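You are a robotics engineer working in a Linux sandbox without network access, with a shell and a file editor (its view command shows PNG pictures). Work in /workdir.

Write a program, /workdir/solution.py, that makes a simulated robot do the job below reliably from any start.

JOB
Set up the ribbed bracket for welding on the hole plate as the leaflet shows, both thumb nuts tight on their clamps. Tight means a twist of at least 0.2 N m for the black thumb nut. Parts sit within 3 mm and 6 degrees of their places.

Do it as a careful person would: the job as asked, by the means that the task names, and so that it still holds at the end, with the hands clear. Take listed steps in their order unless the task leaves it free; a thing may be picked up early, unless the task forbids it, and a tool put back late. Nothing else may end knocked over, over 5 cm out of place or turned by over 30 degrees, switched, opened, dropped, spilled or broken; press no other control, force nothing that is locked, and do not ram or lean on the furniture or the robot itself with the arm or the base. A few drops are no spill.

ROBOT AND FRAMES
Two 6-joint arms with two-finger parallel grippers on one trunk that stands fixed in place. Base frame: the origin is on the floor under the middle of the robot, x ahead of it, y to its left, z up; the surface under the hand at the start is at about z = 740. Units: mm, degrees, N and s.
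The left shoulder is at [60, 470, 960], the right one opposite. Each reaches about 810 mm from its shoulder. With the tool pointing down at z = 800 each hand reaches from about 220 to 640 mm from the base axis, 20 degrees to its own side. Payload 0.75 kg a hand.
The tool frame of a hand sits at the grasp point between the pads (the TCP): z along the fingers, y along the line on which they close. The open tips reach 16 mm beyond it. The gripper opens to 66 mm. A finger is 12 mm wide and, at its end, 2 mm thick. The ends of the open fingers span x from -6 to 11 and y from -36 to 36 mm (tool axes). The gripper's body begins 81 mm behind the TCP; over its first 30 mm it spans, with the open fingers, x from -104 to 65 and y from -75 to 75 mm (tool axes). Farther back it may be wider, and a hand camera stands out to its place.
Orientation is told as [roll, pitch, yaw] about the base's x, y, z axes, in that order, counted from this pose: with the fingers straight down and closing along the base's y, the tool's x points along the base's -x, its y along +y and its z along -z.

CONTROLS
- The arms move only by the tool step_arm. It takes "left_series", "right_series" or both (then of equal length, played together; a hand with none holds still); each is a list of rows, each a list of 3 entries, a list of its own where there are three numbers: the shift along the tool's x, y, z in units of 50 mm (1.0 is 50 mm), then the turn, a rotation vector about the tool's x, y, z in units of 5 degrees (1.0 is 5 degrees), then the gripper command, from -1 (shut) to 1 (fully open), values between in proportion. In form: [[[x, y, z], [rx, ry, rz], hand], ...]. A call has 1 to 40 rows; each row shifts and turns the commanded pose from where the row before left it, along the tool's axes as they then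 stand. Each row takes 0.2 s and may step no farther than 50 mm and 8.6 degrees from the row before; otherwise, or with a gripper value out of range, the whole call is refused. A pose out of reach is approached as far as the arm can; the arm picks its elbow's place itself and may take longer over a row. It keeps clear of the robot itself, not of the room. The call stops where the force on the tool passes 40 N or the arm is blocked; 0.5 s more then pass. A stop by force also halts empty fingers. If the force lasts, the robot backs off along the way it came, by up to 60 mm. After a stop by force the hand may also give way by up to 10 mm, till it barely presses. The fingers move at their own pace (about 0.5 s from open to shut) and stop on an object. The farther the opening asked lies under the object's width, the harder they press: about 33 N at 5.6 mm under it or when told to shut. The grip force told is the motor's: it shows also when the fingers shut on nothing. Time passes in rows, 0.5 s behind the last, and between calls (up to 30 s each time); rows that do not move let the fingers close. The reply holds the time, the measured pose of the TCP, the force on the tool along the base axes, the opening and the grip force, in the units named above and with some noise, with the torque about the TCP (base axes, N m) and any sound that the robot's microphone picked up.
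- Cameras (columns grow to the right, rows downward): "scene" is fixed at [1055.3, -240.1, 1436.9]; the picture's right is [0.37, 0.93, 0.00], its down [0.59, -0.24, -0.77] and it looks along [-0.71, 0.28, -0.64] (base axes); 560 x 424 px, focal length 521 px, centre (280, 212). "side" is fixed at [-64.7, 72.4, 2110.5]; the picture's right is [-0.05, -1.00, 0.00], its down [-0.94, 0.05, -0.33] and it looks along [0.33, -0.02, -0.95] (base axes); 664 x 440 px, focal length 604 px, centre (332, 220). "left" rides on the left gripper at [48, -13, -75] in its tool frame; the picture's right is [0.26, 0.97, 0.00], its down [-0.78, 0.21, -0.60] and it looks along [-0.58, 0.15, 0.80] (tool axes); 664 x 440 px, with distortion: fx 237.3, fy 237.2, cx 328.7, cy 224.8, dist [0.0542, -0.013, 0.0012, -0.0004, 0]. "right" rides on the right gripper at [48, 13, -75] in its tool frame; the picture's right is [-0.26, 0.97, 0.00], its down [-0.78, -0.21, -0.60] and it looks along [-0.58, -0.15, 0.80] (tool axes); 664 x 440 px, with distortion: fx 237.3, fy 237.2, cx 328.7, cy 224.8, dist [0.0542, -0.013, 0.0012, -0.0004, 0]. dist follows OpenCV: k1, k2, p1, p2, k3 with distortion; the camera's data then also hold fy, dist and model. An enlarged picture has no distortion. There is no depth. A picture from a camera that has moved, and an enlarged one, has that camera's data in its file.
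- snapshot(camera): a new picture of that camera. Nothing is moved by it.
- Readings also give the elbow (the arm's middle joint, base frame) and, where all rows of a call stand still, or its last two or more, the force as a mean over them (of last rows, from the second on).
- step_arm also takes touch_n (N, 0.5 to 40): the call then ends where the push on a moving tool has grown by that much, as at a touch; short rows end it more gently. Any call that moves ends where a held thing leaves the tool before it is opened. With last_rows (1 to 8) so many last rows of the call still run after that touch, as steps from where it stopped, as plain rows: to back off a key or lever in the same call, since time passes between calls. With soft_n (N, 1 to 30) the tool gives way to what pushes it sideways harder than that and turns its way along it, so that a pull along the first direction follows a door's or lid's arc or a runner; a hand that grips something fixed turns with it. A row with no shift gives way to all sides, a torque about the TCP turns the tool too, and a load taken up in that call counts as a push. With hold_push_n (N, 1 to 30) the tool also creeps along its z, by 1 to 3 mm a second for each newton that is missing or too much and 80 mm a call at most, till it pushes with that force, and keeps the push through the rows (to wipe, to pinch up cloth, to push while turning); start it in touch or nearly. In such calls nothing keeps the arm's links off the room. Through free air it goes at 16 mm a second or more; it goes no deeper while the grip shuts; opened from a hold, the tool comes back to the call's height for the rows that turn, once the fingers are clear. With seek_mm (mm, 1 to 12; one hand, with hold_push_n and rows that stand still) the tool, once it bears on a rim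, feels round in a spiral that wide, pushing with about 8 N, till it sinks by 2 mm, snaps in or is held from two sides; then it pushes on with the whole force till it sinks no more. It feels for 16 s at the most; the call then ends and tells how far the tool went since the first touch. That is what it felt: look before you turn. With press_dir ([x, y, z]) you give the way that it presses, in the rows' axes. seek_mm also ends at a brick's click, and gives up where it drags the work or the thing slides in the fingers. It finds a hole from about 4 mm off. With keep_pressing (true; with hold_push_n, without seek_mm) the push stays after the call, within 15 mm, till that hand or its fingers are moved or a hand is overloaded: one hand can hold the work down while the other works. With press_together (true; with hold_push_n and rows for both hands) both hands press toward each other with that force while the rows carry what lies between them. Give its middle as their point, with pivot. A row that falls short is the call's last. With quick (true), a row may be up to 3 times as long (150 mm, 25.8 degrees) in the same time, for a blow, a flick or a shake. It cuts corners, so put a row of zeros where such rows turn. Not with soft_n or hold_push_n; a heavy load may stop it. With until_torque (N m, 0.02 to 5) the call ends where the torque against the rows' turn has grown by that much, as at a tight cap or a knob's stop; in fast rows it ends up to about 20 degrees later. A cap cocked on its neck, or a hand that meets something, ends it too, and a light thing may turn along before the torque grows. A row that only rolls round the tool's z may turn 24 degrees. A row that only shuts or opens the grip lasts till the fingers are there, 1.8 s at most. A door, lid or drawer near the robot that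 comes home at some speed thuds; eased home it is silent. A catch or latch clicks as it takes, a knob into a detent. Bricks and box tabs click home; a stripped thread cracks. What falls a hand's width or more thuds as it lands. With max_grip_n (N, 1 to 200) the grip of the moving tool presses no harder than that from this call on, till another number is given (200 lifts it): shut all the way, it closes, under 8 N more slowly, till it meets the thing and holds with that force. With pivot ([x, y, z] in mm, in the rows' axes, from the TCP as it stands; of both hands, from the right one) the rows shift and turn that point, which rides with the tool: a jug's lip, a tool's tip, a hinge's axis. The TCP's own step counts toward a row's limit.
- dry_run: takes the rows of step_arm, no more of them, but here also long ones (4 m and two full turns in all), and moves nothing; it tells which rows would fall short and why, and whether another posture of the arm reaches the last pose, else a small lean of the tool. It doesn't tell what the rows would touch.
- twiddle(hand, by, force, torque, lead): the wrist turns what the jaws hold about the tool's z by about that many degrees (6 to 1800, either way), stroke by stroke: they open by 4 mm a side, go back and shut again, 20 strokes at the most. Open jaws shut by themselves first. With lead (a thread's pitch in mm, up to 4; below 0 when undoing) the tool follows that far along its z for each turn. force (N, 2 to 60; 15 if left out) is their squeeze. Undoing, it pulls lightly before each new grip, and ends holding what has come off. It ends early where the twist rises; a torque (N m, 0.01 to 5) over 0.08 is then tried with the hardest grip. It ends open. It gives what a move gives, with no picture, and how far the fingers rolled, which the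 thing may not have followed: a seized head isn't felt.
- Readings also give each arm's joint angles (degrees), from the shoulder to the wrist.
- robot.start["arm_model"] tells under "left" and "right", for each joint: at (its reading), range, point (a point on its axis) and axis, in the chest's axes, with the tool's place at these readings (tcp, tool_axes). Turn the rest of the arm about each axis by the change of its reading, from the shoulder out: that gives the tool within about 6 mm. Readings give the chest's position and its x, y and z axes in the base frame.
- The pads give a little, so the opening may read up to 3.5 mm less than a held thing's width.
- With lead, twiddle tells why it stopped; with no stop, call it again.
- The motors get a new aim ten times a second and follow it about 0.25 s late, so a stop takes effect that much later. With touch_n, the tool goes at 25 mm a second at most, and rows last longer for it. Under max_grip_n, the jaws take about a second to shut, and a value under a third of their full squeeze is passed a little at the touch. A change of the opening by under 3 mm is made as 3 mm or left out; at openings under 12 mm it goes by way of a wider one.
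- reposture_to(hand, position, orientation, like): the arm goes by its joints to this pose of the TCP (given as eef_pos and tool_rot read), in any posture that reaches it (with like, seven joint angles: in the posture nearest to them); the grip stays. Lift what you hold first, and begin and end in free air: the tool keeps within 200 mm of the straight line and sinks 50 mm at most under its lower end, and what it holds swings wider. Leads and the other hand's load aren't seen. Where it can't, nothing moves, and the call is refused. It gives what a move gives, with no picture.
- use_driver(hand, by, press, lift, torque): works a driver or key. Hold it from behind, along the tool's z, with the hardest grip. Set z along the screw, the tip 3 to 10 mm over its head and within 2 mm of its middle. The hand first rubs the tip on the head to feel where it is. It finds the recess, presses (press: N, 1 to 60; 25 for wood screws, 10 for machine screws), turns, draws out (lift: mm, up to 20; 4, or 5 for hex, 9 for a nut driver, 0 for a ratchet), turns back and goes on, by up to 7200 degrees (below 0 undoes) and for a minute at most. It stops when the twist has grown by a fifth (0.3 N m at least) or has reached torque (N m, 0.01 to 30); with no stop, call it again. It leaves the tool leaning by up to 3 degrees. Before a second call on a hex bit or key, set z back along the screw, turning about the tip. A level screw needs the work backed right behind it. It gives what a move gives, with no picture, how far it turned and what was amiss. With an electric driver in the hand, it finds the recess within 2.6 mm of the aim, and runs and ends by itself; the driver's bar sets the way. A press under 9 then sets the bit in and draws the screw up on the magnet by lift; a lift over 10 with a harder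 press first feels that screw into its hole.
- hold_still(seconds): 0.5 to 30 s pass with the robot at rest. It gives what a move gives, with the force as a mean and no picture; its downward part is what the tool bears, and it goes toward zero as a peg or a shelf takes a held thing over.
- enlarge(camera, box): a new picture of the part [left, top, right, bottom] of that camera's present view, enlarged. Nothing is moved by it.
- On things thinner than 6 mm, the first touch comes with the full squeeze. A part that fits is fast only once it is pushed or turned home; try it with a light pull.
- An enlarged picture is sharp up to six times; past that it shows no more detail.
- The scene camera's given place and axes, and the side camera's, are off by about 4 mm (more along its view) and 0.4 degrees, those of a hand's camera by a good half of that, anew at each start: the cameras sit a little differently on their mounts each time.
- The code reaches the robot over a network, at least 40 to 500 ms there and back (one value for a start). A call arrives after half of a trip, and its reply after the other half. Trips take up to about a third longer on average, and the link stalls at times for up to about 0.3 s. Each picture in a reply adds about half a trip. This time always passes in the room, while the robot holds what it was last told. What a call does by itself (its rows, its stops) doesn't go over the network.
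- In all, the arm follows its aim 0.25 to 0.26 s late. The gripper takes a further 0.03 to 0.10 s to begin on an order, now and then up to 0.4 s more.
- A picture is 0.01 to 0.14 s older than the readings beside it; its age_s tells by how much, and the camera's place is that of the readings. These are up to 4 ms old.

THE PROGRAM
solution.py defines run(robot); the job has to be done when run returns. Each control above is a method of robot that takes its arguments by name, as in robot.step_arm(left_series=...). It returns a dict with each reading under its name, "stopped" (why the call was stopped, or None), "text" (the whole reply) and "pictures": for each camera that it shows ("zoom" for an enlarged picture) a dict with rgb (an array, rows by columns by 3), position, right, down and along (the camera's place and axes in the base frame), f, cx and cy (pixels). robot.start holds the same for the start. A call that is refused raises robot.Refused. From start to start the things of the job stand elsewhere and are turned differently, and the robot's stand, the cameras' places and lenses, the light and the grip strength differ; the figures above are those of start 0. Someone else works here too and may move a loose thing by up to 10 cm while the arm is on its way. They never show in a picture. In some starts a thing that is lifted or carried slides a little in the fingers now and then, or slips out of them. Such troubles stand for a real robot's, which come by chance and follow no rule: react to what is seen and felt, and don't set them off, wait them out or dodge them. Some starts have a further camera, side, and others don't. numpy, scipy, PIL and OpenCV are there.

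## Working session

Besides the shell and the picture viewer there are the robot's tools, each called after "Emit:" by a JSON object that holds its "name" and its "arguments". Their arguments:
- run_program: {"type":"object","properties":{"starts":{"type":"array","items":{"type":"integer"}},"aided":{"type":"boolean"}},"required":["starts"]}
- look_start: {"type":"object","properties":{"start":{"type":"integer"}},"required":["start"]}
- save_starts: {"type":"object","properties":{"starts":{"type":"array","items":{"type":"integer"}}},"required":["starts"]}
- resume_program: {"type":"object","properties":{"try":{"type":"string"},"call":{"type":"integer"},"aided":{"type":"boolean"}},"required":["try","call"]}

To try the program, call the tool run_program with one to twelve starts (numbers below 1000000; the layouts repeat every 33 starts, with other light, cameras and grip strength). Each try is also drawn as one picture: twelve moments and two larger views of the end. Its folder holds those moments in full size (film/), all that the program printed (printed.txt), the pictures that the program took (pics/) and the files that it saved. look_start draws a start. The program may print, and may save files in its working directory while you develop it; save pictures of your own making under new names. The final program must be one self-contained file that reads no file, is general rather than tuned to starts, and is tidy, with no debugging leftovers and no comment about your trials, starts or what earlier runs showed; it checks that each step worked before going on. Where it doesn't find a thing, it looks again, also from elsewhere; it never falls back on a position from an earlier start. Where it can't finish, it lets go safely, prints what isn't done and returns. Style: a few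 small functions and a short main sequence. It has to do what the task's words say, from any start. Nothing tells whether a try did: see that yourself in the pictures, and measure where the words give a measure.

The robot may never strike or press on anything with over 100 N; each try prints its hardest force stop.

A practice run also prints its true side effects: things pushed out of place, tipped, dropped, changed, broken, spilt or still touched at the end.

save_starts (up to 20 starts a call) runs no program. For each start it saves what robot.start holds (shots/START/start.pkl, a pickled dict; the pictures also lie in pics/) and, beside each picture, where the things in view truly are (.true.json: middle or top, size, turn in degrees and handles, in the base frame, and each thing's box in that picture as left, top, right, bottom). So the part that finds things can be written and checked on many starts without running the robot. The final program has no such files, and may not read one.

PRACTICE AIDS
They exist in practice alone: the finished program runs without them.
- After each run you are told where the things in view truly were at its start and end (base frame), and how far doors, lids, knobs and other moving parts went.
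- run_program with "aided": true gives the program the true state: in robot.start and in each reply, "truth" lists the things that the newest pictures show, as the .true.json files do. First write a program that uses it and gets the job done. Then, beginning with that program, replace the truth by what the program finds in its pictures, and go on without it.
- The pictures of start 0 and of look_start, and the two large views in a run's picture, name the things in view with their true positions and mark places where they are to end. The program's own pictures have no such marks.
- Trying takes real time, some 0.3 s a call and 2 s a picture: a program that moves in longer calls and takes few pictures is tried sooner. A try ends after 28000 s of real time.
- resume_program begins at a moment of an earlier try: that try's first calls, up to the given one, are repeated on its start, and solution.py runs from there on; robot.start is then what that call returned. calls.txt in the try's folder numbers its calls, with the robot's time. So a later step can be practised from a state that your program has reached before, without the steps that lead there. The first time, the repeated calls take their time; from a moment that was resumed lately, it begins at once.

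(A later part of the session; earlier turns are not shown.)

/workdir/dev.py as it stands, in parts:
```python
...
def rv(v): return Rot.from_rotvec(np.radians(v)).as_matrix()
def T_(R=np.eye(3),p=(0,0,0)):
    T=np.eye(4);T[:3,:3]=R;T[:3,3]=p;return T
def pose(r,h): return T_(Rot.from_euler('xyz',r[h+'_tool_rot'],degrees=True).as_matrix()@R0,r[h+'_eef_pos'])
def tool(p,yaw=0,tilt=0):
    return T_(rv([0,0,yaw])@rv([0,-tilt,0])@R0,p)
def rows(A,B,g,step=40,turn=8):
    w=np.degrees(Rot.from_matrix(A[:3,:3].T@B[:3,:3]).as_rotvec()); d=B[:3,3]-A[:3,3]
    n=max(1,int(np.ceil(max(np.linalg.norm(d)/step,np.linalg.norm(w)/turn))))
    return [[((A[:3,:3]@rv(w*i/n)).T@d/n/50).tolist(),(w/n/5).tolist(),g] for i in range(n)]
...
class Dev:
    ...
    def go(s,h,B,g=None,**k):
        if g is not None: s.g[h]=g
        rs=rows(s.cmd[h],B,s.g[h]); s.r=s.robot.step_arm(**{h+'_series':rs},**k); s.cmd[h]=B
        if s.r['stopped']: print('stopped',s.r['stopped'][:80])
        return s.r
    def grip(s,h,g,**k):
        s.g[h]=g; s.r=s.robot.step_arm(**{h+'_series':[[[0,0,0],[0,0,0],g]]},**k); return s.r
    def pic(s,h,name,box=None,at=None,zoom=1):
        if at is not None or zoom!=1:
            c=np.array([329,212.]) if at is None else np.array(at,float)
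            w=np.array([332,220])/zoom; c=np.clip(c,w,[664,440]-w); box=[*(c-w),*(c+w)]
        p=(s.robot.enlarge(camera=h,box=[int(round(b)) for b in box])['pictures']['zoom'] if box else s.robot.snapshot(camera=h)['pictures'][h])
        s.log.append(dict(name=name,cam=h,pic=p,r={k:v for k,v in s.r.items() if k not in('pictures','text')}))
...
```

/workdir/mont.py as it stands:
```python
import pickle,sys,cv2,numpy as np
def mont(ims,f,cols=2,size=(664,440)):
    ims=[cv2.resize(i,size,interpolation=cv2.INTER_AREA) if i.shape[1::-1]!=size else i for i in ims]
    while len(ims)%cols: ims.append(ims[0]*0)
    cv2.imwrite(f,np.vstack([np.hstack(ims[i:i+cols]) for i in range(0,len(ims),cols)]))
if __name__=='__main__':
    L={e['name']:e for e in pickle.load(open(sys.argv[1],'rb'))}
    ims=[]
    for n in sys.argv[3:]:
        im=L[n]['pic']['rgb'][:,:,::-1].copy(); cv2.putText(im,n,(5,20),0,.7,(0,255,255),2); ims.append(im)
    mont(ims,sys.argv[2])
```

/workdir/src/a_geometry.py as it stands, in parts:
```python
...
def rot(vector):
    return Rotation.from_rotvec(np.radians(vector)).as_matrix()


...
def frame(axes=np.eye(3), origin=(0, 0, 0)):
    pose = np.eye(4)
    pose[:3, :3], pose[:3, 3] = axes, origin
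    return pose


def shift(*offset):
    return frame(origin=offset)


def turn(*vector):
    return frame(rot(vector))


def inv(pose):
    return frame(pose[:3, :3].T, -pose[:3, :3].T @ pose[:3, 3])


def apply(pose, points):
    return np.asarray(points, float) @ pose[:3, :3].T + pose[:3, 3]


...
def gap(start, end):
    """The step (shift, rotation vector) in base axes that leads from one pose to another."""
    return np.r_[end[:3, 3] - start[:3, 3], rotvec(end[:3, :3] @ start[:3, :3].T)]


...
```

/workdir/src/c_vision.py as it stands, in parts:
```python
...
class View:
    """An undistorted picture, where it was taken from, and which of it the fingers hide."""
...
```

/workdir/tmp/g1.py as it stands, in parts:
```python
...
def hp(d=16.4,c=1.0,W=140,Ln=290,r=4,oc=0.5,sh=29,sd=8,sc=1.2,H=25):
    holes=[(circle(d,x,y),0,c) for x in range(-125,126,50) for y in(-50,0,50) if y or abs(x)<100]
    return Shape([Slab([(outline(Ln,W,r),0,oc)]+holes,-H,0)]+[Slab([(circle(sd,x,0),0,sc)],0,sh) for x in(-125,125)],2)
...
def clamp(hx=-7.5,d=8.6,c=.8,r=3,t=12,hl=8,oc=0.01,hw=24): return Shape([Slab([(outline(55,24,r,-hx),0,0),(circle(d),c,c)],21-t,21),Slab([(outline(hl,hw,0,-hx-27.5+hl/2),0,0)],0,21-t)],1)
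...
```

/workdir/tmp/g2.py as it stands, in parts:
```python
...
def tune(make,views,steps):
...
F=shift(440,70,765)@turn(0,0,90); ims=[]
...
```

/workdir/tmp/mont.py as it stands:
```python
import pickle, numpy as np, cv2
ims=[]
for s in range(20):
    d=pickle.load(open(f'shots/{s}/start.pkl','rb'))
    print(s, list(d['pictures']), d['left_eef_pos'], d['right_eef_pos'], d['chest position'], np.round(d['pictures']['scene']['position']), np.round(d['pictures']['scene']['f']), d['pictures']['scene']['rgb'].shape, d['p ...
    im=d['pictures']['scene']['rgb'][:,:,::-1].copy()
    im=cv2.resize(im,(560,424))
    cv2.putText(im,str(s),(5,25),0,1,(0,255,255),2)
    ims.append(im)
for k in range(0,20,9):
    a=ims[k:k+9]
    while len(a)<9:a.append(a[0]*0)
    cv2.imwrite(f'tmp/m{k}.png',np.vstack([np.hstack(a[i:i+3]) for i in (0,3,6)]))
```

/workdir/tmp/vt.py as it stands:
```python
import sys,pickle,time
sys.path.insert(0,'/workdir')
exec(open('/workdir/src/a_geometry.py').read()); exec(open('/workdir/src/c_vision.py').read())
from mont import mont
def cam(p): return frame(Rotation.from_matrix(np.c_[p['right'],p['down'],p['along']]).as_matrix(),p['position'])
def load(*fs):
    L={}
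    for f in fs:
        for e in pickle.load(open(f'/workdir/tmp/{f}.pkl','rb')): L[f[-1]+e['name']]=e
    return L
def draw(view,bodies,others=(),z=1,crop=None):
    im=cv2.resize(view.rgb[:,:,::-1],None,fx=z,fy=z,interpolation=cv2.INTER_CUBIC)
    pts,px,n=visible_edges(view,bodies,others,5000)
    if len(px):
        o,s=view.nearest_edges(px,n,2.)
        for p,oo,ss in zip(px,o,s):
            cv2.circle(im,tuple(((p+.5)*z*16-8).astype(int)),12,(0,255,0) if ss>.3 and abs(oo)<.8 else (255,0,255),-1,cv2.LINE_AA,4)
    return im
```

View /workdir/tmp/a.png

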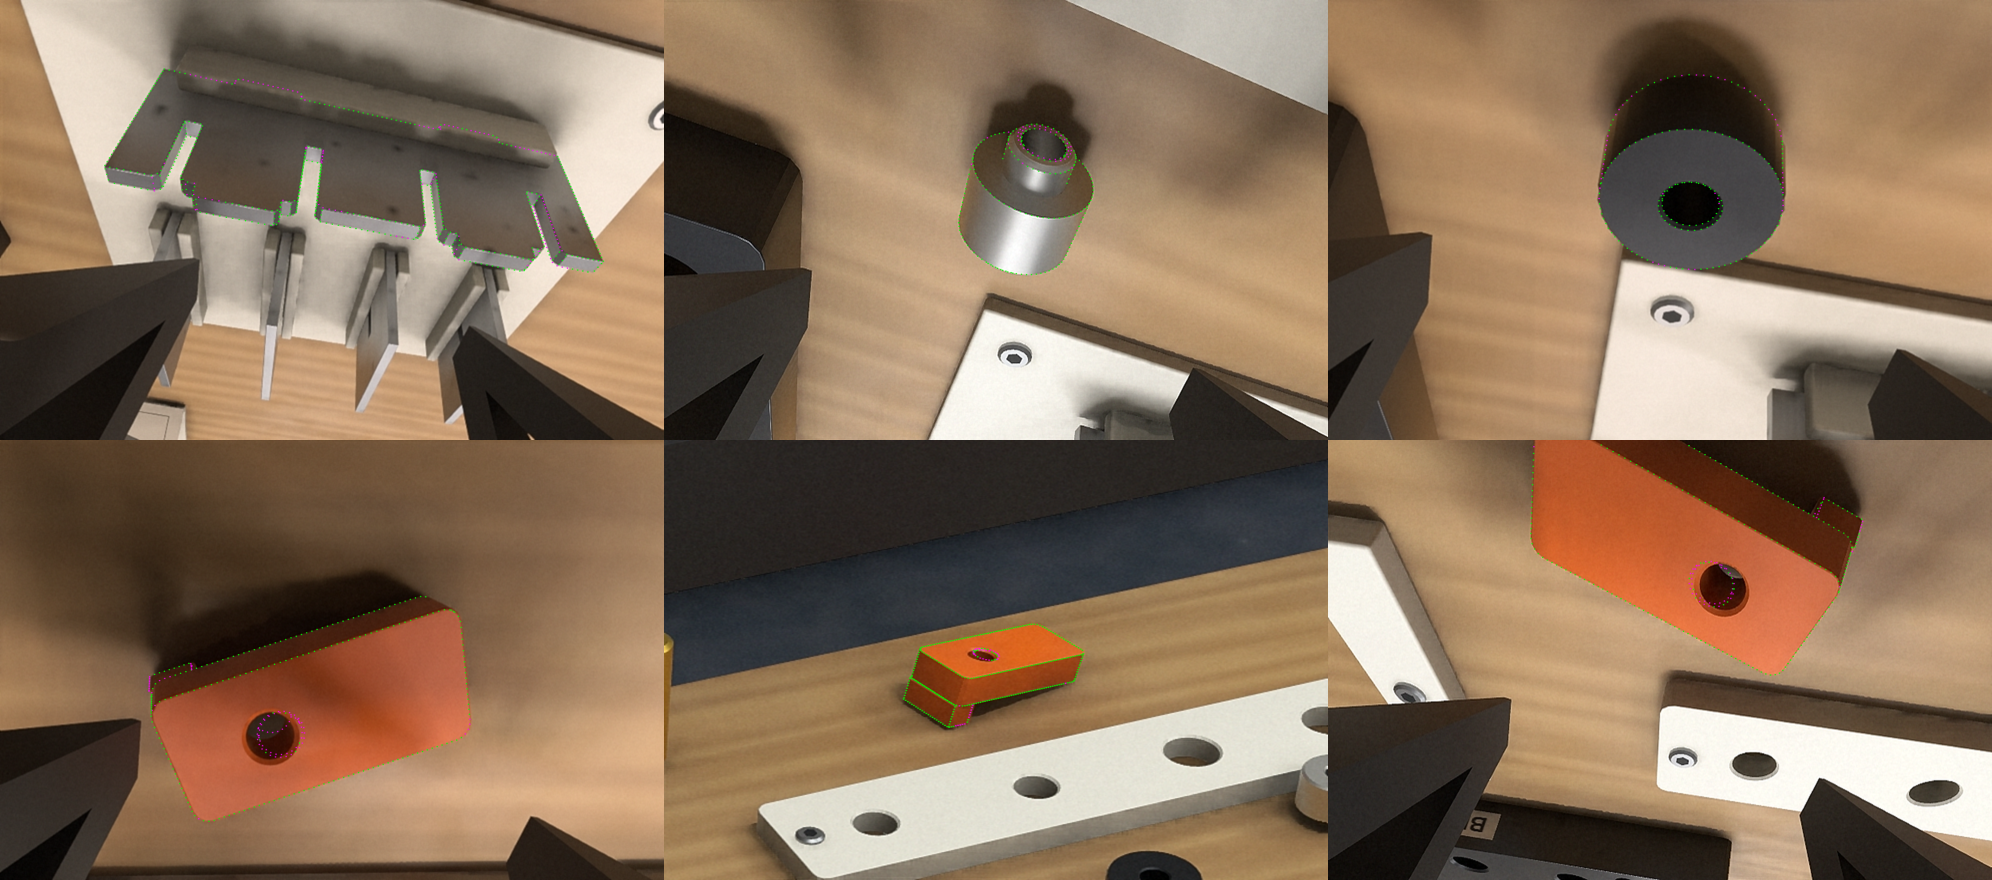

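```bash
cd /workdir; cat > tmp/g3.py <<'E'
exec(open('/workdir/tmp/g2.py').read().split("if sys.argv")[0])
def clamp2(hx=-8.5,d=8.6,c=.8,hl=8,hw=22): return clamp(hx=hx,d=d,c=c,hl=hl,hw=hw)
tune(clamp2,[('1clamp',shift(235,281,737)@turn(0,0,104)@turn(0,11,0),H),('2clampz',shift(235,281,737)@turn(0,0,104)@turn(0,11,0),S),('3clamp',shift(286,141,737)@turn(0,0,-104)@turn(0,11,0),H)],dict(hx=.2,d=.15,c=.12,hl=.3,hw=.3))
E
python3 tmp/g3.py &
cat > kin.py <<'E'
import numpy as np
from scipy.spatial.transform import Rotation as Rot
from dev import *
M=np.array([[0,0,1.],[0,1,0],[-1,0,0]])
SH={'left':np.array([60,470,960.]),'right':np.array([60,-470,960.])}; LU,LF,LT=305.8,300.,199.8
def chain(h,q):
    A=T_(rv([0,0,q[0]]),SH[h]); B=A@T_(rv([0,q[1],0])); C=B@T_(p=[LU,0,0])@T_(rv([0,q[2],0])); D=C@T_(p=[LF,0,0])@T_(rv([q[3],0,0])); E=D@T_(rv([0,q[4],0])); F=E@T_(rv([q[5],0,0]))
    return [A,B,C,D,E,F,F@T_(M,[LT,0,0])]
def fk(h,q): return chain(h,q)[-1]
def jac(h,q):
    c=chain(h,q); p=c[-1][:3,3]
    return np.array([np.r_[np.cross(f[:3,a],p-f[:3,3])/1000,f[:3,a]] for f,a in zip(c,(2,1,1,0,1,0))]).T
def ik(h,T):
    W=T[:3,3]-LT*T[:3,2]-SH[h]; a=np.arctan2(W[1],W[0]); r=np.hypot(*W[:2]); d=np.hypot(r,W[2])
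    s=-np.arctan2(W[2],r)-np.arccos((LU**2+d*d-LF**2)/(2*LU*d)); e=np.arccos((d*d-LU**2-LF**2)/(2*LU*LF))
    q=np.degrees([a,s,e]); R=(rv([0,0,q[0]])@rv([0,q[1]+q[2],0])).T@T[:3,:3]@M.T
    return np.r_[q,Rot.from_matrix(R).as_euler('XYX',degrees=True)]
E
cat > solution.py <<'E'
import sys; sys.path.insert(0,'/workdir')
from kin import *
def run(robot):
    d=Dev(robot); L,R='left','right'; rec=[]; t0=time.time()
    def note(h,tag,pic=False):
        rec.append(dict(h=h,tag=tag,cmd=d.cmd[h],r={k:v for k,v in d.r.items() if k not in('pictures','truth')},pic=len(d.log) if pic else None))
        if pic: d.pic(h,tag,box=[83,0,581,330])
    d.go(R,tool([250,-500,1050],0,0))
    B=tool([470,110,860],-45,15); d.go(L,B); note(L,'base',1); q0=ik(L,B)
    for j,a in enumerate((.15,.3,.3,.5,.4,.5)):
        for k in (8,7,6,4,2,0,-2,-8,-7,-6,-4,-2,0,2):
            q=q0.copy(); q[j]+=k*a; d.go(L,fk(L,q)); note(L,f'j{j}_{k}',k in(8,4,0,-8,-4))
        d.go(L,B)
    rng=np.random.default_rng(0)
    for h,sg in((L,1),(R,-1)):
        n=0
        while n<12:
            T=tool([rng.uniform(400,520),rng.uniform(-30,200) if sg>0 else rng.uniform(-80,110),rng.uniform(850,900)],-sg*rng.uniform(10,100),0)
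            T=T_(rv([0,0,-sg*45])@rv([rng.uniform(-15,15),-rng.uniform(0,35),0])@rv([0,0,sg*45])@T[:3,:3],T[:3,3])
            if np.linalg.norm(T[:3,3]-LT*T[:3,2]-SH[h])>598: continue
            d.go(h,T); note(h,f'r{n}',1); n+=1
        d.go(h,tool([300,sg*500,950],0,0))
        for g in (1,0.3,-.4,-1): d.grip(h,g); d.pic(h,f'f{h}{g}',box=[0,0,664,440])
    print(time.time()-t0)
    pickle.dump((rec,d.log,{k:v for k,v in robot.start.items() if k!='pictures'}),open(f'/workdir/tmp/id_{int(robot.start["pictures"]["scene"]["position"][0])}.pkl','wb'))
E
wait
```

```text
1clamp 0.66; 2clampz 0.73; 3clamp 0.69; 
 clamp2 0.71 {'hx': -8.56, 'd': 8.43, 'c': 0.59, 'hl': 8.92, 'hw': 21.8}
```

Emit:
{"name": "run_program", "arguments": {"starts": [0,33,66], "aided": true}}

```text
start 0: the program ran to its end; ended at 186 s after 195 calls; force stops 0; side effects: none; picture: runs/008_start0/film.png
truly, at the start (base frame, mm): copper backing plate middle [326.0, -276.0, 752.0], turned -93.0 degrees; bracket foot plate middle [429.0, -237.0, 752.0], turned -91.0 degrees; bracket top plate middle [527.0, -256.0, 753.0], turned -91.0 degrees; bracket web middle [420.0, 360.0, 775.0], turned -90.0 degrees; bracket rib middle [498.0, 426.0, 770.0], turned 0.0 degrees; bracket rib middle [498.0, 382.0, 770.0], turned 0.0 degrees; bracket rib middle [498.0, 338.0, 770.0], turned 0.0 degrees; bracket rib middle [498.0, 294.0, 770.0], turned 0.0 degrees; locating pin middle [228.0, 166.0, 766.0], turned -54.0 degrees; weld boss middle [338.0, 347.0, 750.0], turned -36.0 degrees; strap clamp middle [233.0, 288.0, 747.0], turned -76.0 degrees; locating pin middle [301.0, 48.0, 766.0], turned 130.0 degrees; weld boss middle [558.0, 50.0, 750.0], turned 126.0 degrees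; strap clamp middle [270.0, 5.0, 747.0], turned 172.0 degrees; black thumb nut middle [363.0, 268.0, 748.0], turned -171.0 degrees; black thumb nut middle [298.0, -61.0, 748.0], turned -66.0 degrees
truly, at the end (base frame, mm): copper backing plate middle [326.0, -276.0, 752.0], turned -93.0 degrees; bracket foot plate middle [429.0, -237.0, 752.0], turned -91.0 degrees; bracket top plate middle [527.0, -256.0, 753.0], turned -91.0 degrees; bracket web middle [420.0, 360.0, 775.0], turned -90.0 degrees; bracket rib middle [498.0, 426.0, 770.0], turned 0.0 degrees; bracket rib middle [498.0, 382.0, 770.0], turned 0.0 degrees; bracket rib middle [498.0, 338.0, 770.0], turned 0.0 degrees; bracket rib middle [498.0, 294.0, 770.0], turned 0.0 degrees; locating pin middle [228.0, 166.0, 766.0], turned -54.0 degrees; weld boss middle [338.0, 347.0, 750.0], turned -36.0 degrees; strap clamp middle [233.0, 288.0, 747.0], turned -76.0 degrees; locating pin middle [301.0, 48.0, 766.0], turned 130.0 degrees; weld boss middle [558.0, 50.0, 750.0], turned 126.0 degrees; strap clamp middle [270.0, 5.0, 747.0], turned 172.0 degrees; black thumb nut middle [363.0, 268.0, 748.0], turned -171.0 degrees; black thumb nut middle [298.0, -61.0, 748.0], turned -66.0 degrees
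257.53426146507263

start 33: the program ran to its end; ended at 159 s after 195 calls; force stops 0; side effects: none; picture: runs/008_start33/film.png
truly, at the start (base frame, mm): copper backing plate middle [325.0, -277.0, 752.0], turned -93.0 degrees; bracket foot plate middle [429.0, -237.0, 752.0], turned -91.0 degrees; bracket top plate middle [527.0, -256.0, 753.0], turned -91.0 degrees; bracket web middle [420.0, 360.0, 775.0], turned -90.0 degrees; bracket rib middle [498.0, 426.0, 770.0], turned 0.0 degrees; bracket rib middle [498.0, 382.0, 770.0], turned 0.0 degrees; bracket rib middle [498.0, 338.0, 770.0], turned 0.0 degrees; bracket rib middle [498.0, 294.0, 770.0], turned 0.0 degrees; locating pin middle [228.0, 166.0, 766.0], turned -54.0 degrees; weld boss middle [338.0, 347.0, 750.0], turned -36.0 degrees; strap clamp middle [233.0, 288.0, 747.0], turned -76.0 degrees; locating pin middle [301.0, 48.0, 766.0], turned 130.0 degrees; weld boss middle [558.0, 49.0, 750.0], turned 126.0 degrees; strap clamp middle [270.0, 5.0, 747.0], turned 172.0 degrees; black thumb nut middle [363.0, 268.0, 748.0], turned -171.0 degrees; black thumb nut middle [298.0, -61.0, 748.0], turned -66.0 degrees
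truly, at the end (base frame, mm): copper backing plate middle [325.0, -277.0, 752.0], turned -93.0 degrees; bracket foot plate middle [429.0, -237.0, 752.0], turned -91.0 degrees; bracket top plate middle [527.0, -256.0, 753.0], turned -91.0 degrees; bracket web middle [420.0, 360.0, 775.0], turned -90.0 degrees; bracket rib middle [498.0, 426.0, 770.0], turned 0.0 degrees; bracket rib middle [498.0, 382.0, 770.0], turned 0.0 degrees; bracket rib middle [498.0, 338.0, 770.0], turned 0.0 degrees; bracket rib middle [498.0, 294.0, 770.0], turned 0.0 degrees; locating pin middle [228.0, 166.0, 766.0], turned -54.0 degrees; weld boss middle [338.0, 347.0, 750.0], turned -36.0 degrees; strap clamp middle [233.0, 288.0, 747.0], turned -76.0 degrees; locating pin middle [301.0, 48.0, 766.0], turned 130.0 degrees; weld boss middle [558.0, 49.0, 750.0], turned 126.0 degrees; strap clamp middle [270.0, 5.0, 747.0], turned 172.0 degrees; black thumb nut middle [363.0, 268.0, 748.0], turned -171.0 degrees; black thumb nut middle [298.0, -61.0, 748.0], turned -66.0 degrees
237.0844762325287

start 66: the program ran to its end; ended at 140 s after 195 calls; force stops 0; side effects: none; picture: runs/008_start66/film.png
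truly, at the start (base frame, mm): copper backing plate middle [325.0, -277.0, 752.0], turned -93.0 degrees; bracket foot plate middle [429.0, -237.0, 752.0], turned -91.0 degrees; bracket top plate middle [527.0, -256.0, 753.0], turned -91.0 degrees; bracket web middle [420.0, 360.0, 775.0], turned -90.0 degrees; bracket rib middle [498.0, 426.0, 770.0], turned 0.0 degrees; bracket rib middle [498.0, 382.0, 770.0], turned 0.0 degrees; bracket rib middle [498.0, 338.0, 770.0], turned 0.0 degrees; bracket rib middle [498.0, 294.0, 770.0], turned 0.0 degrees; locating pin middle [228.0, 166.0, 766.0], turned -54.0 degrees; weld boss middle [338.0, 347.0, 750.0], turned -36.0 degrees; strap clamp middle [233.0, 288.0, 747.0], turned -76.0 degrees; locating pin middle [301.0, 48.0, 766.0], turned 130.0 degrees; weld boss middle [558.0, 49.0, 750.0], turned 126.0 degrees; strap clamp middle [270.0, 5.0, 747.0], turned 172.0 degrees; black thumb nut middle [363.0, 268.0, 748.0], turned -171.0 degrees; black thumb nut middle [298.0, -61.0, 748.0], turned -66.0 degrees
truly, at the end (base frame, mm): copper backing plate middle [325.0, -277.0, 752.0], turned -93.0 degrees; bracket foot plate middle [429.0, -237.0, 752.0], turned -91.0 degrees; bracket top plate middle [527.0, -256.0, 753.0], turned -91.0 degrees; bracket web middle [420.0, 360.0, 775.0], turned -90.0 degrees; bracket rib middle [498.0, 426.0, 770.0], turned 0.0 degrees; bracket rib middle [498.0, 382.0, 770.0], turned 0.0 degrees; bracket rib middle [498.0, 338.0, 770.0], turned 0.0 degrees; bracket rib middle [498.0, 294.0, 770.0], turned 0.0 degrees; locating pin middle [228.0, 166.0, 766.0], turned -54.0 degrees; weld boss middle [338.0, 347.0, 750.0], turned -36.0 degrees; strap clamp middle [233.0, 288.0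, 747.0], turned -76.0 degrees; locating pin middle [301.0, 48.0, 766.0], turned 130.0 degrees; weld boss middle [558.0, 49.0, 750.0], turned 126.0 degrees; strap clamp middle [270.0, 5.0, 747.0], turned 172.0 degrees; black thumb nut middle [363.0, 268.0, 748.0], turned -171.0 degrees; black thumb nut middle [298.0, -61.0, 748.0], turned -66.0 degrees
218.9396071434021
```

```bash
cd /workdir; ls -la tmp/id_*; cat runs/007*/printed.txt
```

```text
-rw-r--r-- 1 agent agent 61047317 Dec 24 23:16 tmp/id_1039.pkl
-rw-r--r-- 1 agent agent 61047453 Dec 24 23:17 tmp/id_1055.pkl
-rw-r--r-- 1 agent agent 61047030 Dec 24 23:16 tmp/id_778.pkl
3.6
stopped stopped in row 5 (left hand): the held thing left the tool; the commanded pose i
0.0
```

```bash
cd /workdir; cat > tmp/id1.py <<'E'
import sys; sys.path.insert(0,'/workdir')
from kin import *
np.set_printoptions(suppress=True,linewidth=200,precision=2)
for f in ('1055','778','1039'):
    rec,log,st=pickle.load(open(f'tmp/id_{f}.pkl','rb'))
    print('==',f)
    for j in range(6):
        o=[];tq=[]
        for e in rec:
            if e['tag'].startswith(f'j{j}'):
                h=e['h']; qc=ik(h,e['cmd']); q=ik(h,pose(e['r'],h)); tau=jac(h,q).T@np.r_[e['r'][h+'_contact_force'],e['r'][h+'_torque']]
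                o.append((q-qc)[j]); tq.append(tau[j])
        print(j,'err',np.array(o)); 
        if f=='1055': print('   tau',np.array(tq))
    if f=='1055':
      for e in rec:
        if e['tag'][0]=='r' and int(e['tag'][1:])<6:
            h=e['h']; qc=ik(h,e['cmd']); q=ik(h,pose(e['r'],h)); tau=jac(h,q).T@np.r_[e['r'][h+'_contact_force'],e['r'][h+'_torque']]
            print(h[0],q.round(1),np.array(e['r'][h+'_joint angles']),q-qc,tau)
E
python3 tmp/id1.py
```

```text
== 1055
0 err [ 0.02  0.18  0.09  0.31  0.28  0.25 -0.03  0.07 -0.11 -0.24 -0.12 -0.03 -0.2  -0.2 ]
   tau [ 0.17 -0.34  0.39 -0.32 -0.23  0.26  0.3  -0.28  0.9  -0.67 -0.16 -0.19 -0.37 -0.36]
1 err [-0.23  0.1   0.4   1.    1.57  1.76  1.92  1.49  1.15  0.82  0.27  0.11 -0.2  -0.06]
   tau [-1.72  0.14 -0.08  1.64  1.63  3.58  3.48  2.56  0.22  1.09  0.52  0.16 -1.99  0.22]
2 err [-1.03 -0.64 -0.34  0.19  0.4   0.36  0.39  0.28  0.04 -0.28 -0.5  -0.46 -0.86 -0.83]
   tau [-2.75 -1.51 -0.46  3.97  3.54  3.45  2.95  3.53 -1.92 -0.28 -3.37 -3.46 -1.82 -3.11]
3 err [0.11 0.72 0.74 0.66 0.59 0.57 0.63 0.88 0.37 0.33 0.36 0.49 0.04 0.32]
   tau [-0.18 -0.01  0.09  0.15 -0.04 -0.05  0.01  0.11 -0.09 -0.06 -0.06 -0.01 -0.17  0.01]
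4 err [-0.14  0.42  0.34  0.59  0.14  0.42  0.13  0.6   0.24  0.07 -0.05 -0.12 -0.38 -0.13]
   tau [-0.1   0.6  -0.51  0.31 -1.3   0.22 -0.36  0.13  0.27 -0.87 -0.65 -0.37 -1.6   0.79]
5 err [-0.14 -0.11  0.09  0.17 -0.44 -0.14 -0.1  -0.01 -0.51 -0.47 -0.45 -0.74 -0.15 -0.3 ]
   tau [ 0.02 -0.04  0.07  0.07 -0.07  0.07 -0.07  0.11 -0.01 -0.05  0.08 -0.09  0.04 -0.05]
l [-50.4 -40.3  68.   21.9  33.4 -53.9] [ 50.3  38.5   0.   79.2 -21.8  33.5  53.8] [-0.07 -0.35  0.78  0.15  0.2   0.02] [ 1.1   0.2   3.74 -0.2   2.58 -0.09]
l [-42.4 -39.3  54.6  10.1  74.6  48.9] [ 42.4  39.5   0.   65.8 -10.1  74.6 -48.9] [ 0.02 -0.23  0.36  0.31  0.05 -0.31] [ 0.33  1.56  5.01 -0.41  3.42 -0.05]
l [-49.3 -44.6  74.5  11.3  39.8 -35.6] [ 49.3  34.3   0.   85.7 -11.3  39.9  35.6] [ 0.09  1.43 -0.36  0.7   0.48 -0.51] [-0.52  0.97 -3.87 -0.   -2.62 -0.06]
l [-47.1 -43.9  61.3   8.7  50.7  47.2] [ 47.1  34.8   0.   72.5  -8.8  50.8 -47.2] [-0.12 -0.04  0.19  0.71  0.29 -0.21] [-0.01  1.17  4.64 -0.15  2.92  0.04]
l [-44.5 -31.9  45.    1.5  66.5  30.3] [ 44.6  46.9   0.   56.2  -1.6  66.5 -30.3] [-0.16  0.05 -0.18  0.84  0.58 -0.03] [-0.47  2.29  5.41 -0.1   3.81  0.05]
l [-36.7 -52.8  76.1   1.1  56.3   5.4] [36.7 26.   0.  87.3 -1.  56.4 -5.5] [ 0.1   1.36 -0.65  0.48  0.39  0.29] [-0.26 -0.12 -4.3   0.09 -2.81  0.09]
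r [ 58.7 -23.5  26.7 -18.8  65.6 -30.6] [ 58.7  55.3   0.   37.9 -18.8  65.6 -30.7] [ 0.01 -0.54  0.43 -0.21  0.41 -0.06] [-1.61  2.11  4.5  -0.06  4.01 -0.03]
r [ 53.9 -22.6  19.9  -8.7  85.6  -6.8] [53.9 56.3  0.  30.9 -8.7 85.7 -6.8] [ 0.04  0.63 -0.66 -0.22  0.15 -0.17] [ 0.12  2.36  2.9   0.12  2.16 -0.01]
r [ 43.  -29.   43.3   3.7  57.7   5.4] [43.  49.8  0.  54.4  3.6 57.8  5.5] [-0.13  1.27 -0.41 -0.06  0.39 -0.22] [-0.49 -0.14 -5.08 -0.12 -4.44 -0.07]
r [ 46.1 -21.4  25.5   9.9  64.   -3.5] [46.1 57.4  0.  36.7  9.8 64.1 -3.5] [ 0.15 -1.03  1.44 -0.07 -0.38  0.26] [ 0.14  2.26  4.78 -0.34  4.2  -0.04]
r [ 58.  -17.1  20.9 -10.   58.7 -22.6] [ 58.   61.7   0.   32.2 -10.   58.7 -22.7] [ 0.15  0.31 -1.2   0.21  0.99  0.21] [-0.8   2.08  4.56  0.09  4.37  0.06]
r [ 57.5 -41.5  68.3 -17.2  42.5  -0.9] [ 57.5  37.3   0.   79.5 -17.2  42.5  -1. ] [ 0.06  0.99 -0.36  0.18  0.18 -0.24] [ 0.98  0.51 -3.71  0.01 -2.59  0.04]
== 778
0 err [ 0.13  0.26  0.26  0.14  0.26  0.24  0.24  0.23  0.07 -0.01 -0.25 -0.06 -0.11 -0.12]
1 err [-0.38  0.08  0.39  0.99  1.55  1.68  1.66  1.66  1.29  1.02  0.39 -0.21 -0.05 -0.35]
2 err [-0.71 -0.21 -0.13  0.    0.36  0.4   0.53  0.42  0.06 -0.27 -0.59 -0.29 -0.51 -0.36]
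3 err [-0.08  0.43  0.15  0.61  0.16  0.23  0.4   0.53  0.1  -0.09 -0.35 -0.05 -0.16 -0.17]
4 err [ 0.1   0.35  0.4   0.61  0.59  0.38  0.79  0.77  0.16 -0.15 -0.25 -0.25  0.38  0.46]
5 err [-0.4   0.07  0.31  0.15 -0.13  0.08  0.19 -0.15 -0.24 -0.7  -0.85 -0.32 -0.57 -0.41]
== 1039
0 err [ 0.06  0.22  0.3   0.18  0.15 -0.01  0.11  0.21  0.04 -0.04 -0.04 -0.04  0.02 -0.19]
1 err [-0.43  0.01  0.34  0.93  1.48  1.66  1.67  1.63  1.33  0.95  0.4  -0.19 -0.09 -0.43]
2 err [-0.44 -0.02  0.11  0.54  0.35  0.19  0.1   0.25 -0.1  -0.36 -0.46 -0.43 -0.21 -0.65]
3 err [-0.32 -0.1  -0.15  0.25  0.08 -0.04  0.5   0.07 -0.14 -0.19 -0.3  -0.28 -0.36 -0.19]
4 err [ 0.08  0.47  0.64  0.2   0.87  0.44  0.55  0.65  0.04 -0.26  0.6   0.05  0.07  0.22]
5 err [-0.54  0.16  0.31  0.26  0.44  0.19 -0.02  0.43  0.05 -0.16 -0.27 -0.51 -0.55 -0.29]
```

```bash
cd /workdir; cat > tmp/id2.py <<'E'
exec(open('/workdir/tmp/g1.py').read().split("if __name__")[0])
import kin
np.set_printoptions(suppress=True,linewidth=200,precision=2)
HP=hp(16.3,1.05,r=5,oc=0,sh=28.6,sc=1.1); F=shift(440,70,765)@turn(0,0,90)
out={}
for fn in ('1055','778','1039'):
    rec,log,st=pickle.load(open(f'tmp/id_{fn}.pkl','rb')); res=[]
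    for e in rec:
        if e['pic'] is None: continue
        p=log[e['pic']]['pic']; h=e['h']; T=kin.pose(e['r'],h)
        fg=[apply(T,[(x,s*y,z) for x,y,z in[(7,33,17),(7,36,17),(-7,33,17),(33,33,-50),(33,56,-50),(-30,33,-60),(20,56,-30)]]) for s in(-1,1)]
        v=View(p,cam(p),fg); pose=F; c=T[:3,3]
        for s in ([7,7,6,2.5,2.5,3],[2,2,2,.7,.7,.7]):
            f=fit(v,[(HP,pose)],c,np.diag(s)); pose=f.motion@pose
        if f.score<.5:
            pose=F
            for s in ([10,10,8,3.5,3.5,4],[5,5,4,2,2,2],[2,2,2,.7,.7,.7]):
                f=fit(v,[(HP,pose)],c,np.diag(s)); pose=f.motion@pose
        res.append(dict(e,C=cam(p),Ct=F@inv(pose)@cam(p),score=f.score,sig=np.sqrt((f.spread**2).sum(1))))
    out[fn]=res
    print(fn,np.array([r['score'] for r in res]))
pickle.dump(out,open('tmp/idres.pkl','wb'))
for r in out['1055']:
    h=r['h']; Mo=inv(frame(np.eye(3),[48,-13 if h=='left' else 13,-75]))
    Tr=kin.pose(r['r'],h); rel=inv(r['C'])@Tr
    print(h[0],r['tag'],gap(Tr,r['Ct']@rel),kin.ik(h,r['Ct']@rel)-kin.ik(h,Tr),r['sig'][[0,3]])
E
python3 tmp/id2.py
```

```text
1055 [0.72 0.73 0.71 0.72 0.71 0.71 0.73 0.73 0.74 0.73 0.72 0.71 0.71 0.72 0.72 0.72 0.73 0.72 0.72 0.73 0.73 0.73 0.72 0.72 0.72 0.72 0.72 0.71 0.73 0.73 0.72 0.72 0.72 0.72 0.73 0.73 0.72 0.78 0.66
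 0.73 0.72 0.73 0.67 0.7  0.72 0.7  0.66 0.69 0.72 0.59 0.6  0.66 0.62 0.64 0.6  0.6  0.64 0.65 0.59 0.6  0.6 ]
778 [0.71 0.71 0.71 0.7  0.7  0.71 0.71 0.71 0.71 0.71 0.7  0.71 0.71 0.71 0.71 0.72 0.73 0.71 0.71 0.71 0.72 0.72 0.7  0.7  0.71 0.71 0.71 0.71 0.72 0.71 0.72 0.7  0.7  0.72 0.71 0.71 0.71 0.78 0.66
 0.72 0.7  0.71 0.66 0.68 0.69 0.7  0.65 0.67 0.7  0.72 0.66 0.76 0.74 0.75 0.71 0.7  0.74 0.76 0.71 0.66 0.75]
1039 [0.72 0.7  0.7  0.71 0.7  0.7  0.7  0.71 0.72 0.71 0.69 0.69 0.71 0.7  0.71 0.7  0.69 0.7  0.71 0.71 0.7  0.71 0.68 0.7  0.71 0.7  0.7  0.7  0.7  0.71 0.7  0.7  0.7  0.71 0.7  0.7  0.7  0.76 0.65
 0.68 0.7  0.7  0.66 0.67 0.67 0.68 0.64 0.65 0.71 0.69 0.63 0.73 0.71 0.71 0.68 0.65 0.71 0.73 0.65 0.64 0.71]
l base [-0.91 -0.21 -1.51  2.54 -1.9  -3.03] [-1.04  0.15  0.03  3.3   0.06  0.66] [0.17 0.06]
l j0_8 [-0.91 -0.05 -1.49  2.54 -1.87 -3.02] [-1.    0.1   0.12  3.25 -0.02  0.71] [0.19 0.07]
l j0_4 [-0.84  0.11 -1.56  2.55 -1.91 -3.02] [-0.99  0.1   0.13  3.27 -0.03  0.73] [0.19 0.07]
l j0_0 [-1.11 -0.15 -1.69  2.57 -1.95 -2.99] [-1.04  0.12  0.12  3.34 -0.02  0.63] [0.19 0.07]
l j0_-8 [-0.74  0.05 -1.78  2.48 -1.93 -3.05] [-0.96  0.17  0.05  3.19  0.03  0.83] [0.17 0.06]
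l j0_-4 [-0.81  0.14 -1.65  2.49 -1.84 -3.03] [-0.94  0.16  0.02  3.13  0.12  0.86] [0.17 0.06]
l j0_0 [-1.19 -0.13 -1.8   2.56 -1.96 -3.  ] [-1.05  0.11  0.16  3.34 -0.05  0.63] [0.17 0.07]
l j1_8 [-0.88  0.05 -1.71  2.5  -1.85 -3.09] [-1.    0.16  0.06  3.27  0.04  0.69] [0.13 0.06]
l j1_4 [-0.59 -0.01 -1.61  2.49 -1.86 -3.12] [-0.99  0.19 -0.01  3.26  0.07  0.74] [0.13 0.05]
l j1_0 [-0.9  -0.17 -1.72  2.54 -1.88 -3.07] [-1.04  0.19  0.    3.32  0.08  0.64] [0.14 0.06]
l j1_-8 [-0.91 -0.29 -1.84  2.6  -1.97 -2.97] [-1.04  0.18  0.05  3.32  0.02  0.69] [0.22 0.07]
l j1_-4 [-0.86 -0.22 -1.81  2.58 -2.   -2.95] [-1.03  0.15  0.08  3.33 -0.03  0.67] [0.22 0.07]
l j1_0 [-1.14 -0.05 -1.8   2.58 -1.98 -2.99] [-1.04  0.11  0.16  3.34 -0.05  0.66] [0.19 0.07]
l j2_8 [-0.89  0.12 -1.56  2.45 -1.84 -3.15] [-0.99  0.12  0.1   3.19  0.01  0.8 ] [0.14 0.06]
l j2_4 [-0.5   0.19 -1.63  2.46 -1.8  -3.15] [-0.95  0.19 -0.02  3.16  0.09  0.85] [0.14 0.06]
l j2_0 [-0.75 -0.02 -1.63  2.5  -1.87 -3.05] [-0.99  0.16  0.03  3.23  0.05  0.74] [0.16 0.06]
l j2_-8 [-0.97 -0.25 -1.99  2.62 -1.97 -2.94] [-1.03  0.18  0.07  3.33  0.    0.68] [0.22 0.08]
l j2_-4 [-1.13 -0.39 -1.8   2.62 -2.   -2.95] [-1.06  0.15  0.09  3.38 -0.01  0.61] [0.21 0.08]
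l j2_0 [-0.96 -0.05 -1.76  2.56 -1.91 -2.98] [-1.01  0.15  0.08  3.27  0.02  0.69] [0.18 0.07]
l j3_8 [-0.66 -0.24 -1.39  2.58 -1.87 -3.02] [-1.01  0.16  0.09  3.29  0.02  0.69] [0.2  0.09]
l j3_4 [-0.67  0.09 -1.34  2.54 -1.83 -3.02] [-0.96  0.14  0.07  3.21  0.08  0.77] [0.18 0.07]
l j3_0 [-0.86 -0.28 -1.58  2.52 -1.92 -3.04] [-1.02  0.16  0.02  3.28  0.04  0.69] [0.17 0.06]
l j3_-8 [-1.11  0.11 -2.01  2.44 -1.94 -3.08] [-0.99  0.13  0.07  3.2  -0.    0.8 ] [0.16 0.05]
l j3_-4 [-0.97 -0.05 -1.64  2.46 -1.89 -3.08] [-0.98  0.15  0.    3.17  0.08  0.82] [0.16 0.06]
l j3_0 [-0.7  -0.01 -1.99  2.51 -1.88 -3.05] [-0.97  0.21  0.01  3.21  0.04  0.79] [0.17 0.06]
l j4_8 [-0.65  0.41 -1.45  2.43 -1.88 -3.09] [-0.98  0.08  0.15  3.18 -0.04  0.82] [0.16 0.06]
l j4_4 [-0.68  0.35 -1.68  2.45 -1.78 -3.09] [-0.95  0.15  0.04  3.09  0.08  0.9 ] [0.15 0.06]
l j4_0 [-0.88 -0.1  -1.97  2.53 -1.88 -3.03] [-1.01  0.19  0.05  3.25  0.01  0.71] [0.17 0.06]
l j4_-8 [-1.22 -0.54 -1.77  2.59 -2.02 -3.01] [-1.05  0.14  0.1   3.39 -0.05  0.6 ] [0.2  0.08]
l j4_-4 [-1.16 -0.36 -1.91  2.62 -1.92 -3.  ] [-1.04  0.19  0.02  3.34  0.08  0.63] [0.19 0.07]
l j4_0 [-0.93 -0.14 -1.85  2.55 -1.93 -3.02] [-1.01  0.16  0.06  3.3   0.01  0.69] [0.17 0.07]
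l j5_8 [-0.89 -0.11 -1.59  2.49 -1.85 -3.06] [-0.98  0.15  0.04  3.17  0.06  0.81] [0.17 0.06]
l j5_4 [-0.76 -0.18 -1.44  2.5  -1.86 -3.05] [-0.98  0.17 -0.03  3.19  0.11  0.79] [0.17 0.06]
l j5_0 [-1.03 -0.13 -1.95  2.52 -1.92 -3.03] [-1.03  0.15  0.12  3.28 -0.05  0.69] [0.17 0.06]
l j5_-8 [-1.01 -0.3  -1.73  2.57 -1.92 -3.02] [-1.05  0.17  0.03  3.32  0.05  0.64] [0.17 0.07]
l j5_-4 [-0.84 -0.22 -1.82  2.53 -1.91 -3.01] [-1.02  0.19  0.02  3.28  0.03  0.68] [0.17 0.06]
l j5_0 [-0.87 -0.35 -1.51  2.51 -1.95 -3.03] [-1.03  0.15  0.03  3.29  0.02  0.68] [0.17 0.06]
l r0 [-2.04 -3.33 -1.13  2.6  -2.45 -3.  ] [-1.01  0.35  0.    3.84  0.06  0.26] [0.17 0.08]
l r1 [ 1.68  0.89  0.73  2.71 -1.52 -2.63] [-0.92  0.37 -0.42  3.09  0.58  1.03] [0.24 0.06]
l r2 [-1.01 -1.8  -1.28  2.45 -2.13 -3.18] [-1.01  0.35 -0.13  3.47  0.22  0.52] [0.1  0.04]
l r3 [ 0.06 -0.12 -1.01  2.6  -2.18 -2.66] [-0.83  0.18  0.09  3.14  0.04  0.98] [0.35 0.09]
l r4 [ 0.86  1.27 -1.47  2.41 -1.76 -2.58] [-0.73  0.32 -0.28  2.8   0.36  1.26] [0.21 0.09]
l r5 [-0.31  0.26 -1.05  2.43 -1.6  -3.11] [-0.99  0.08  0.15  2.98 -0.06  0.94] [0.25 0.11]
l r6 [-1.06  0.6  -3.1   2.48 -2.03 -2.85] [-0.8   0.26 -0.17  3.05  0.26  1.02] [0.27 0.09]
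l r7 [ 1.36 -0.21  0.53  2.5  -1.63 -3.02] [-1.1   0.33 -0.2   3.13  0.42  0.75] [0.18 0.12]
l r8 [-1.49 -0.18 -2.98  2.3  -2.25 -3.  ] [-0.84  0.25 -0.03  3.04  0.05  1.07] [0.14 0.07]
l r9 [-2.74 -3.49 -1.9   2.53 -1.81 -3.5 ] [-1.17  0.28  0.01  5.18 -0.11 -1.36] [0.15 0.05]
l r10 [-3.16 -3.42 -2.07  2.73 -1.78 -3.36] [-1.14  0.2   0.07  5.39 -0.18 -1.52] [0.17 0.06]
l r11 [-1.28 -1.   -1.97  2.83 -1.86 -2.77] [-0.87  0.31 -0.28  3.13  0.43  0.92] [0.49 0.18]
r r0 [-1.7  -2.88  3.17 -0.16 -0.77 -0.53] [ 0.29 -1.49  2.48 -1.26 -0.89  1.35] [0.38 0.08]
r r1 [-2.49 -2.25  3.53 -0.36 -0.69 -0.59] [ 0.35 -1.67  2.65 -0.9  -0.93  1.08] [0.33 0.08]
r r2 [-4.23 -0.91  2.16 -0.56 -0.51 -0.33] [ 0.52 -1.12  1.7  -1.14 -0.62  1.16] [0.28 0.11]
r r3 [-3.16 -2.31  1.43 -0.4  -0.14 -0.34] [ 0.23 -1.48  2.52 -0.56 -0.94  0.5 ] [0.25 0.08]
r r4 [-2.04 -2.99  2.16 -0.14 -0.49 -0.4 ] [ 0.22 -1.92  3.47 -1.03 -1.54  1.13] [0.22 0.08]
r r5 [-3.31 -2.21  1.8  -0.21 -0.76 -0.11] [ 0.48 -0.85  1.37 -1.58 -0.44  1.58] [0.1  0.04]
r r6 [-5.31  2.12  3.83 -1.19 -0.84 -0.61] [ 1.09 -0.56  0.34 -1.95  0.58  1.91] [0.76 0.14]
r r7 [-3.58 -1.38  2.31 -0.3  -0.63 -0.28] [ 0.52 -0.75  1.04 -1.43  0.02  1.56] [0.24 0.13]
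r r8 [-4.13  0.18  2.3  -0.29 -0.31 -0.39] [ 0.54 -0.77  1.01 -0.93 -0.14  1.16] [0.34 0.07]
r r9 [-2.51 -2.17  3.59 -0.3  -0.85 -0.34] [ 0.42 -1.05  1.47 -1.17 -0.31  1.24] [0.14 0.04]
r r10 [-3.77 -2.    2.04 -0.75 -1.36 -0.47] [ 0.78 -1.17  1.72 -1.77 -0.82  1.77] [0.33 0.06]
r r11 [-4.12 -1.57  1.24 -0.44 -0.45 -0.25] [ 0.48 -0.9   1.38 -1.27 -0.44  1.26] [0.31 0.1 ]
```

```bash
cd /workdir; cat > tmp/id3.py <<'E'
exec(open('/workdir/tmp/vt.py').read())
import kin
np.set_printoptions(suppress=True,linewidth=200,precision=2)
out=pickle.load(open('tmp/idres.pkl','rb'))
def grav(h,q):
    c=kin.chain(h,q); T=c[-1]
    masses=[(c[1]@shift(200,0,0),.8),(c[2]@shift(170,0,0),.7),(c[5]@shift(80,0,0),.8)]
    tau=[]
    for j,(f,a) in enumerate(zip(c,(2,1,1,0,1,0))):
        ms=masses if j<2 else masses[1:] if j<3 else masses[2:]
        tau.append(sum(np.cross(m[:3,3]-f[:3,3],[0,0,-9.81*w/1000])@f[:3,a] for m,w in ms))
    return np.array(tau)
for mode in ('off','off+flex'):
  for fn,res in out.items():
    for h in('left','right'):
        rs=[r for r in res if r['h']==h and r['tag'][0]=='r']
        def resid(x):
            o=[]
            for r in rs:
                Tr=kin.pose(r['r'],h); q=kin.ik(h,Tr); rel=inv(Tr)@r['C']
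                dq=x[:6].copy()
                if mode!='off': dq[1:5]+=x[12:16]*grav(h,q)[1:5]
                C=kin.fk(h,q+dq)@rel@frame(rot(x[9:12]),x[6:9])
                o.append(gap(C@inv(rel),r['Ct']@inv(rel))/([.3]*3+[.1]*3))
            return np.r_[np.ravel(o),x/np.r_[[3]*6,[2.5]*3,[.3]*3,[.5]*4]]
        s=least_squares(resid,np.zeros(16)); e=s.fun[:-16].reshape(-1,6)*([.3]*3+[.1]*3)
        print(mode,fn,h[0],s.x[:6],s.x[6:9],s.x[9:12],s.x[12:],'rms',e.std(0))
E
python3 tmp/id3.py
cat > solution.py <<'E'
import sys; sys.path.insert(0,'/workdir')
from kin import *
def run(robot):
    d=Dev(robot); L,R='left','right'; rec=[]; t0=time.time()
    def note(h,tag,pic=False):
        rec.append(dict(h=h,tag=tag,cmd=d.cmd[h],r={k:v for k,v in d.r.items() if k not in('pictures','truth')}))
    B=tool([470,110,860],-70,20); d.go(L,B); q=ik(L,B); a=np.array([.5,1,1,1,1,1.])
    for n,st in ((1,2.),(20,.05),(6,0),(1,-1.5),(20,-.05),(3,0),(1,2),(12,.15),(1,-2),(12,-.15)):
        for i in range(n):
            q=q+a*st; d.go(L,fk(L,q)); note(L,str(st))
    q0=q.copy()
    rng=np.random.default_rng(0)
    for k in range(16):
        tgt=q0+rng.normal(size=6)*.5; rs=[]; A=d.cmd[L]
        amp=np.array([.25,1.0,.55,.35,.4,.4])
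        for s in ((1.3,-1.15,1,-.85,.7,-.5,.3,0) if k%2 else (1.2,1.2,-1,-1,.8,.8,-.5,-.5,0)):
            Bq=fk(L,tgt+s*amp); rs+=rows(A,Bq,1); A=Bq
        d.r=robot.step_arm(left_series=rs); d.cmd[L]=A; note(L,'dither')
    T=tool([470,110,800],-70,20); d.go(L,T); 
    T=tool([470,110,765],-70,20); r=d.go(L,T,touch_n=8); print(r['text'])
    pickle.dump(rec,open(f'/workdir/tmp/id2_{int(robot.start["pictures"]["scene"]["position"][0])}.pkl','wb'))
E
```

```text
off 1055 l [-0.81  0.51 -0.46  2.88  0.34  1.12] [-0.32 -0.37 -1.26] [-0.11  0.09  0.14] [0. 0. 0. 0.] rms [0.47 0.23 0.29 0.12 0.17 0.08]
off 1055 r [ 0.29 -0.19  0.03 -0.9   0.06  0.88] [ 0.72 -1.9  -3.42] [ 0.07 -0.16 -0.15] [0. 0. 0. 0.] rms [0.62 0.59 0.46 0.2  0.23 0.08]
off 778 l [-0.8   0.64 -0.58  2.92  0.37  1.14] [1.   2.55 0.42] [-0.08  0.01  0.08] [0. 0. 0. 0.] rms [0.47 0.18 0.41 0.12 0.24 0.09]
off 778 r [ 0.26 -0.08 -0.06 -0.86  0.03  0.96] [ 1.   -1.68  3.56] [-0.01  0.04  0.04] [0. 0. 0. 0.] rms [0.24 0.25 0.21 0.1  0.12 0.03]
off 1039 l [-0.81  0.54 -0.49  2.89  0.31  0.95] [-0.93 -0.46 -0.77] [0.12 0.14 0.17] [0. 0. 0. 0.] rms [0.44 0.21 0.39 0.13 0.17 0.09]
off 1039 r [ 0.31 -0.13 -0.04 -0.95  0.11  1.02] [-0.02 -0.88  1.45] [-0.24 -0.12 -0.1 ] [0. 0. 0. 0.] rms [0.4  0.37 0.36 0.15 0.18 0.05]
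off+flex 1055 l [-0.8   0.59 -0.12  2.9   0.43  1.11] [-0.42  0.04 -1.79] [-0.14  0.08  0.13] [ 0.   -0.12 -0.05 -0.53] rms [0.43 0.28 0.28 0.12 0.15 0.08]
off+flex 1055 r [ 0.3  -0.13  0.45 -0.92  0.04  0.89] [ 0.67 -2.   -3.4 ] [ 0.05 -0.14 -0.14] [-0.   -0.14  0.08  0.48] rms [0.64 0.56 0.44 0.2  0.23 0.08]
off+flex 778 l [-0.78  0.91 -0.29  2.95  0.49  1.13] [ 0.87  3.26 -0.46] [-0.13 -0.    0.06] [-0.01 -0.11 -0.15 -0.84] rms [0.43 0.25 0.37 0.13 0.21 0.08]
off+flex 778 r [ 0.27 -0.21  0.31 -0.88  0.01  0.96] [ 0.97 -1.83  3.7 ] [-0.02  0.05  0.05] [ 0.01 -0.11  0.16  0.3 ] rms [0.24 0.23 0.2  0.11 0.11 0.03]
off+flex 1039 l [-0.81  0.73 -0.26  2.92  0.4   0.93] [-1.01  0.01 -1.35] [0.08 0.13 0.16] [-0.01 -0.09  0.17 -0.58] rms [0.41 0.26 0.36 0.13 0.15 0.09]
off+flex 1039 r [ 0.32 -0.12  0.37 -0.98  0.09  1.03] [-0.07 -1.05  1.56] [-0.25 -0.11 -0.09] [ 0.   -0.13  0.23  0.46] rms [0.42 0.35 0.34 0.16 0.17 0.05]
```

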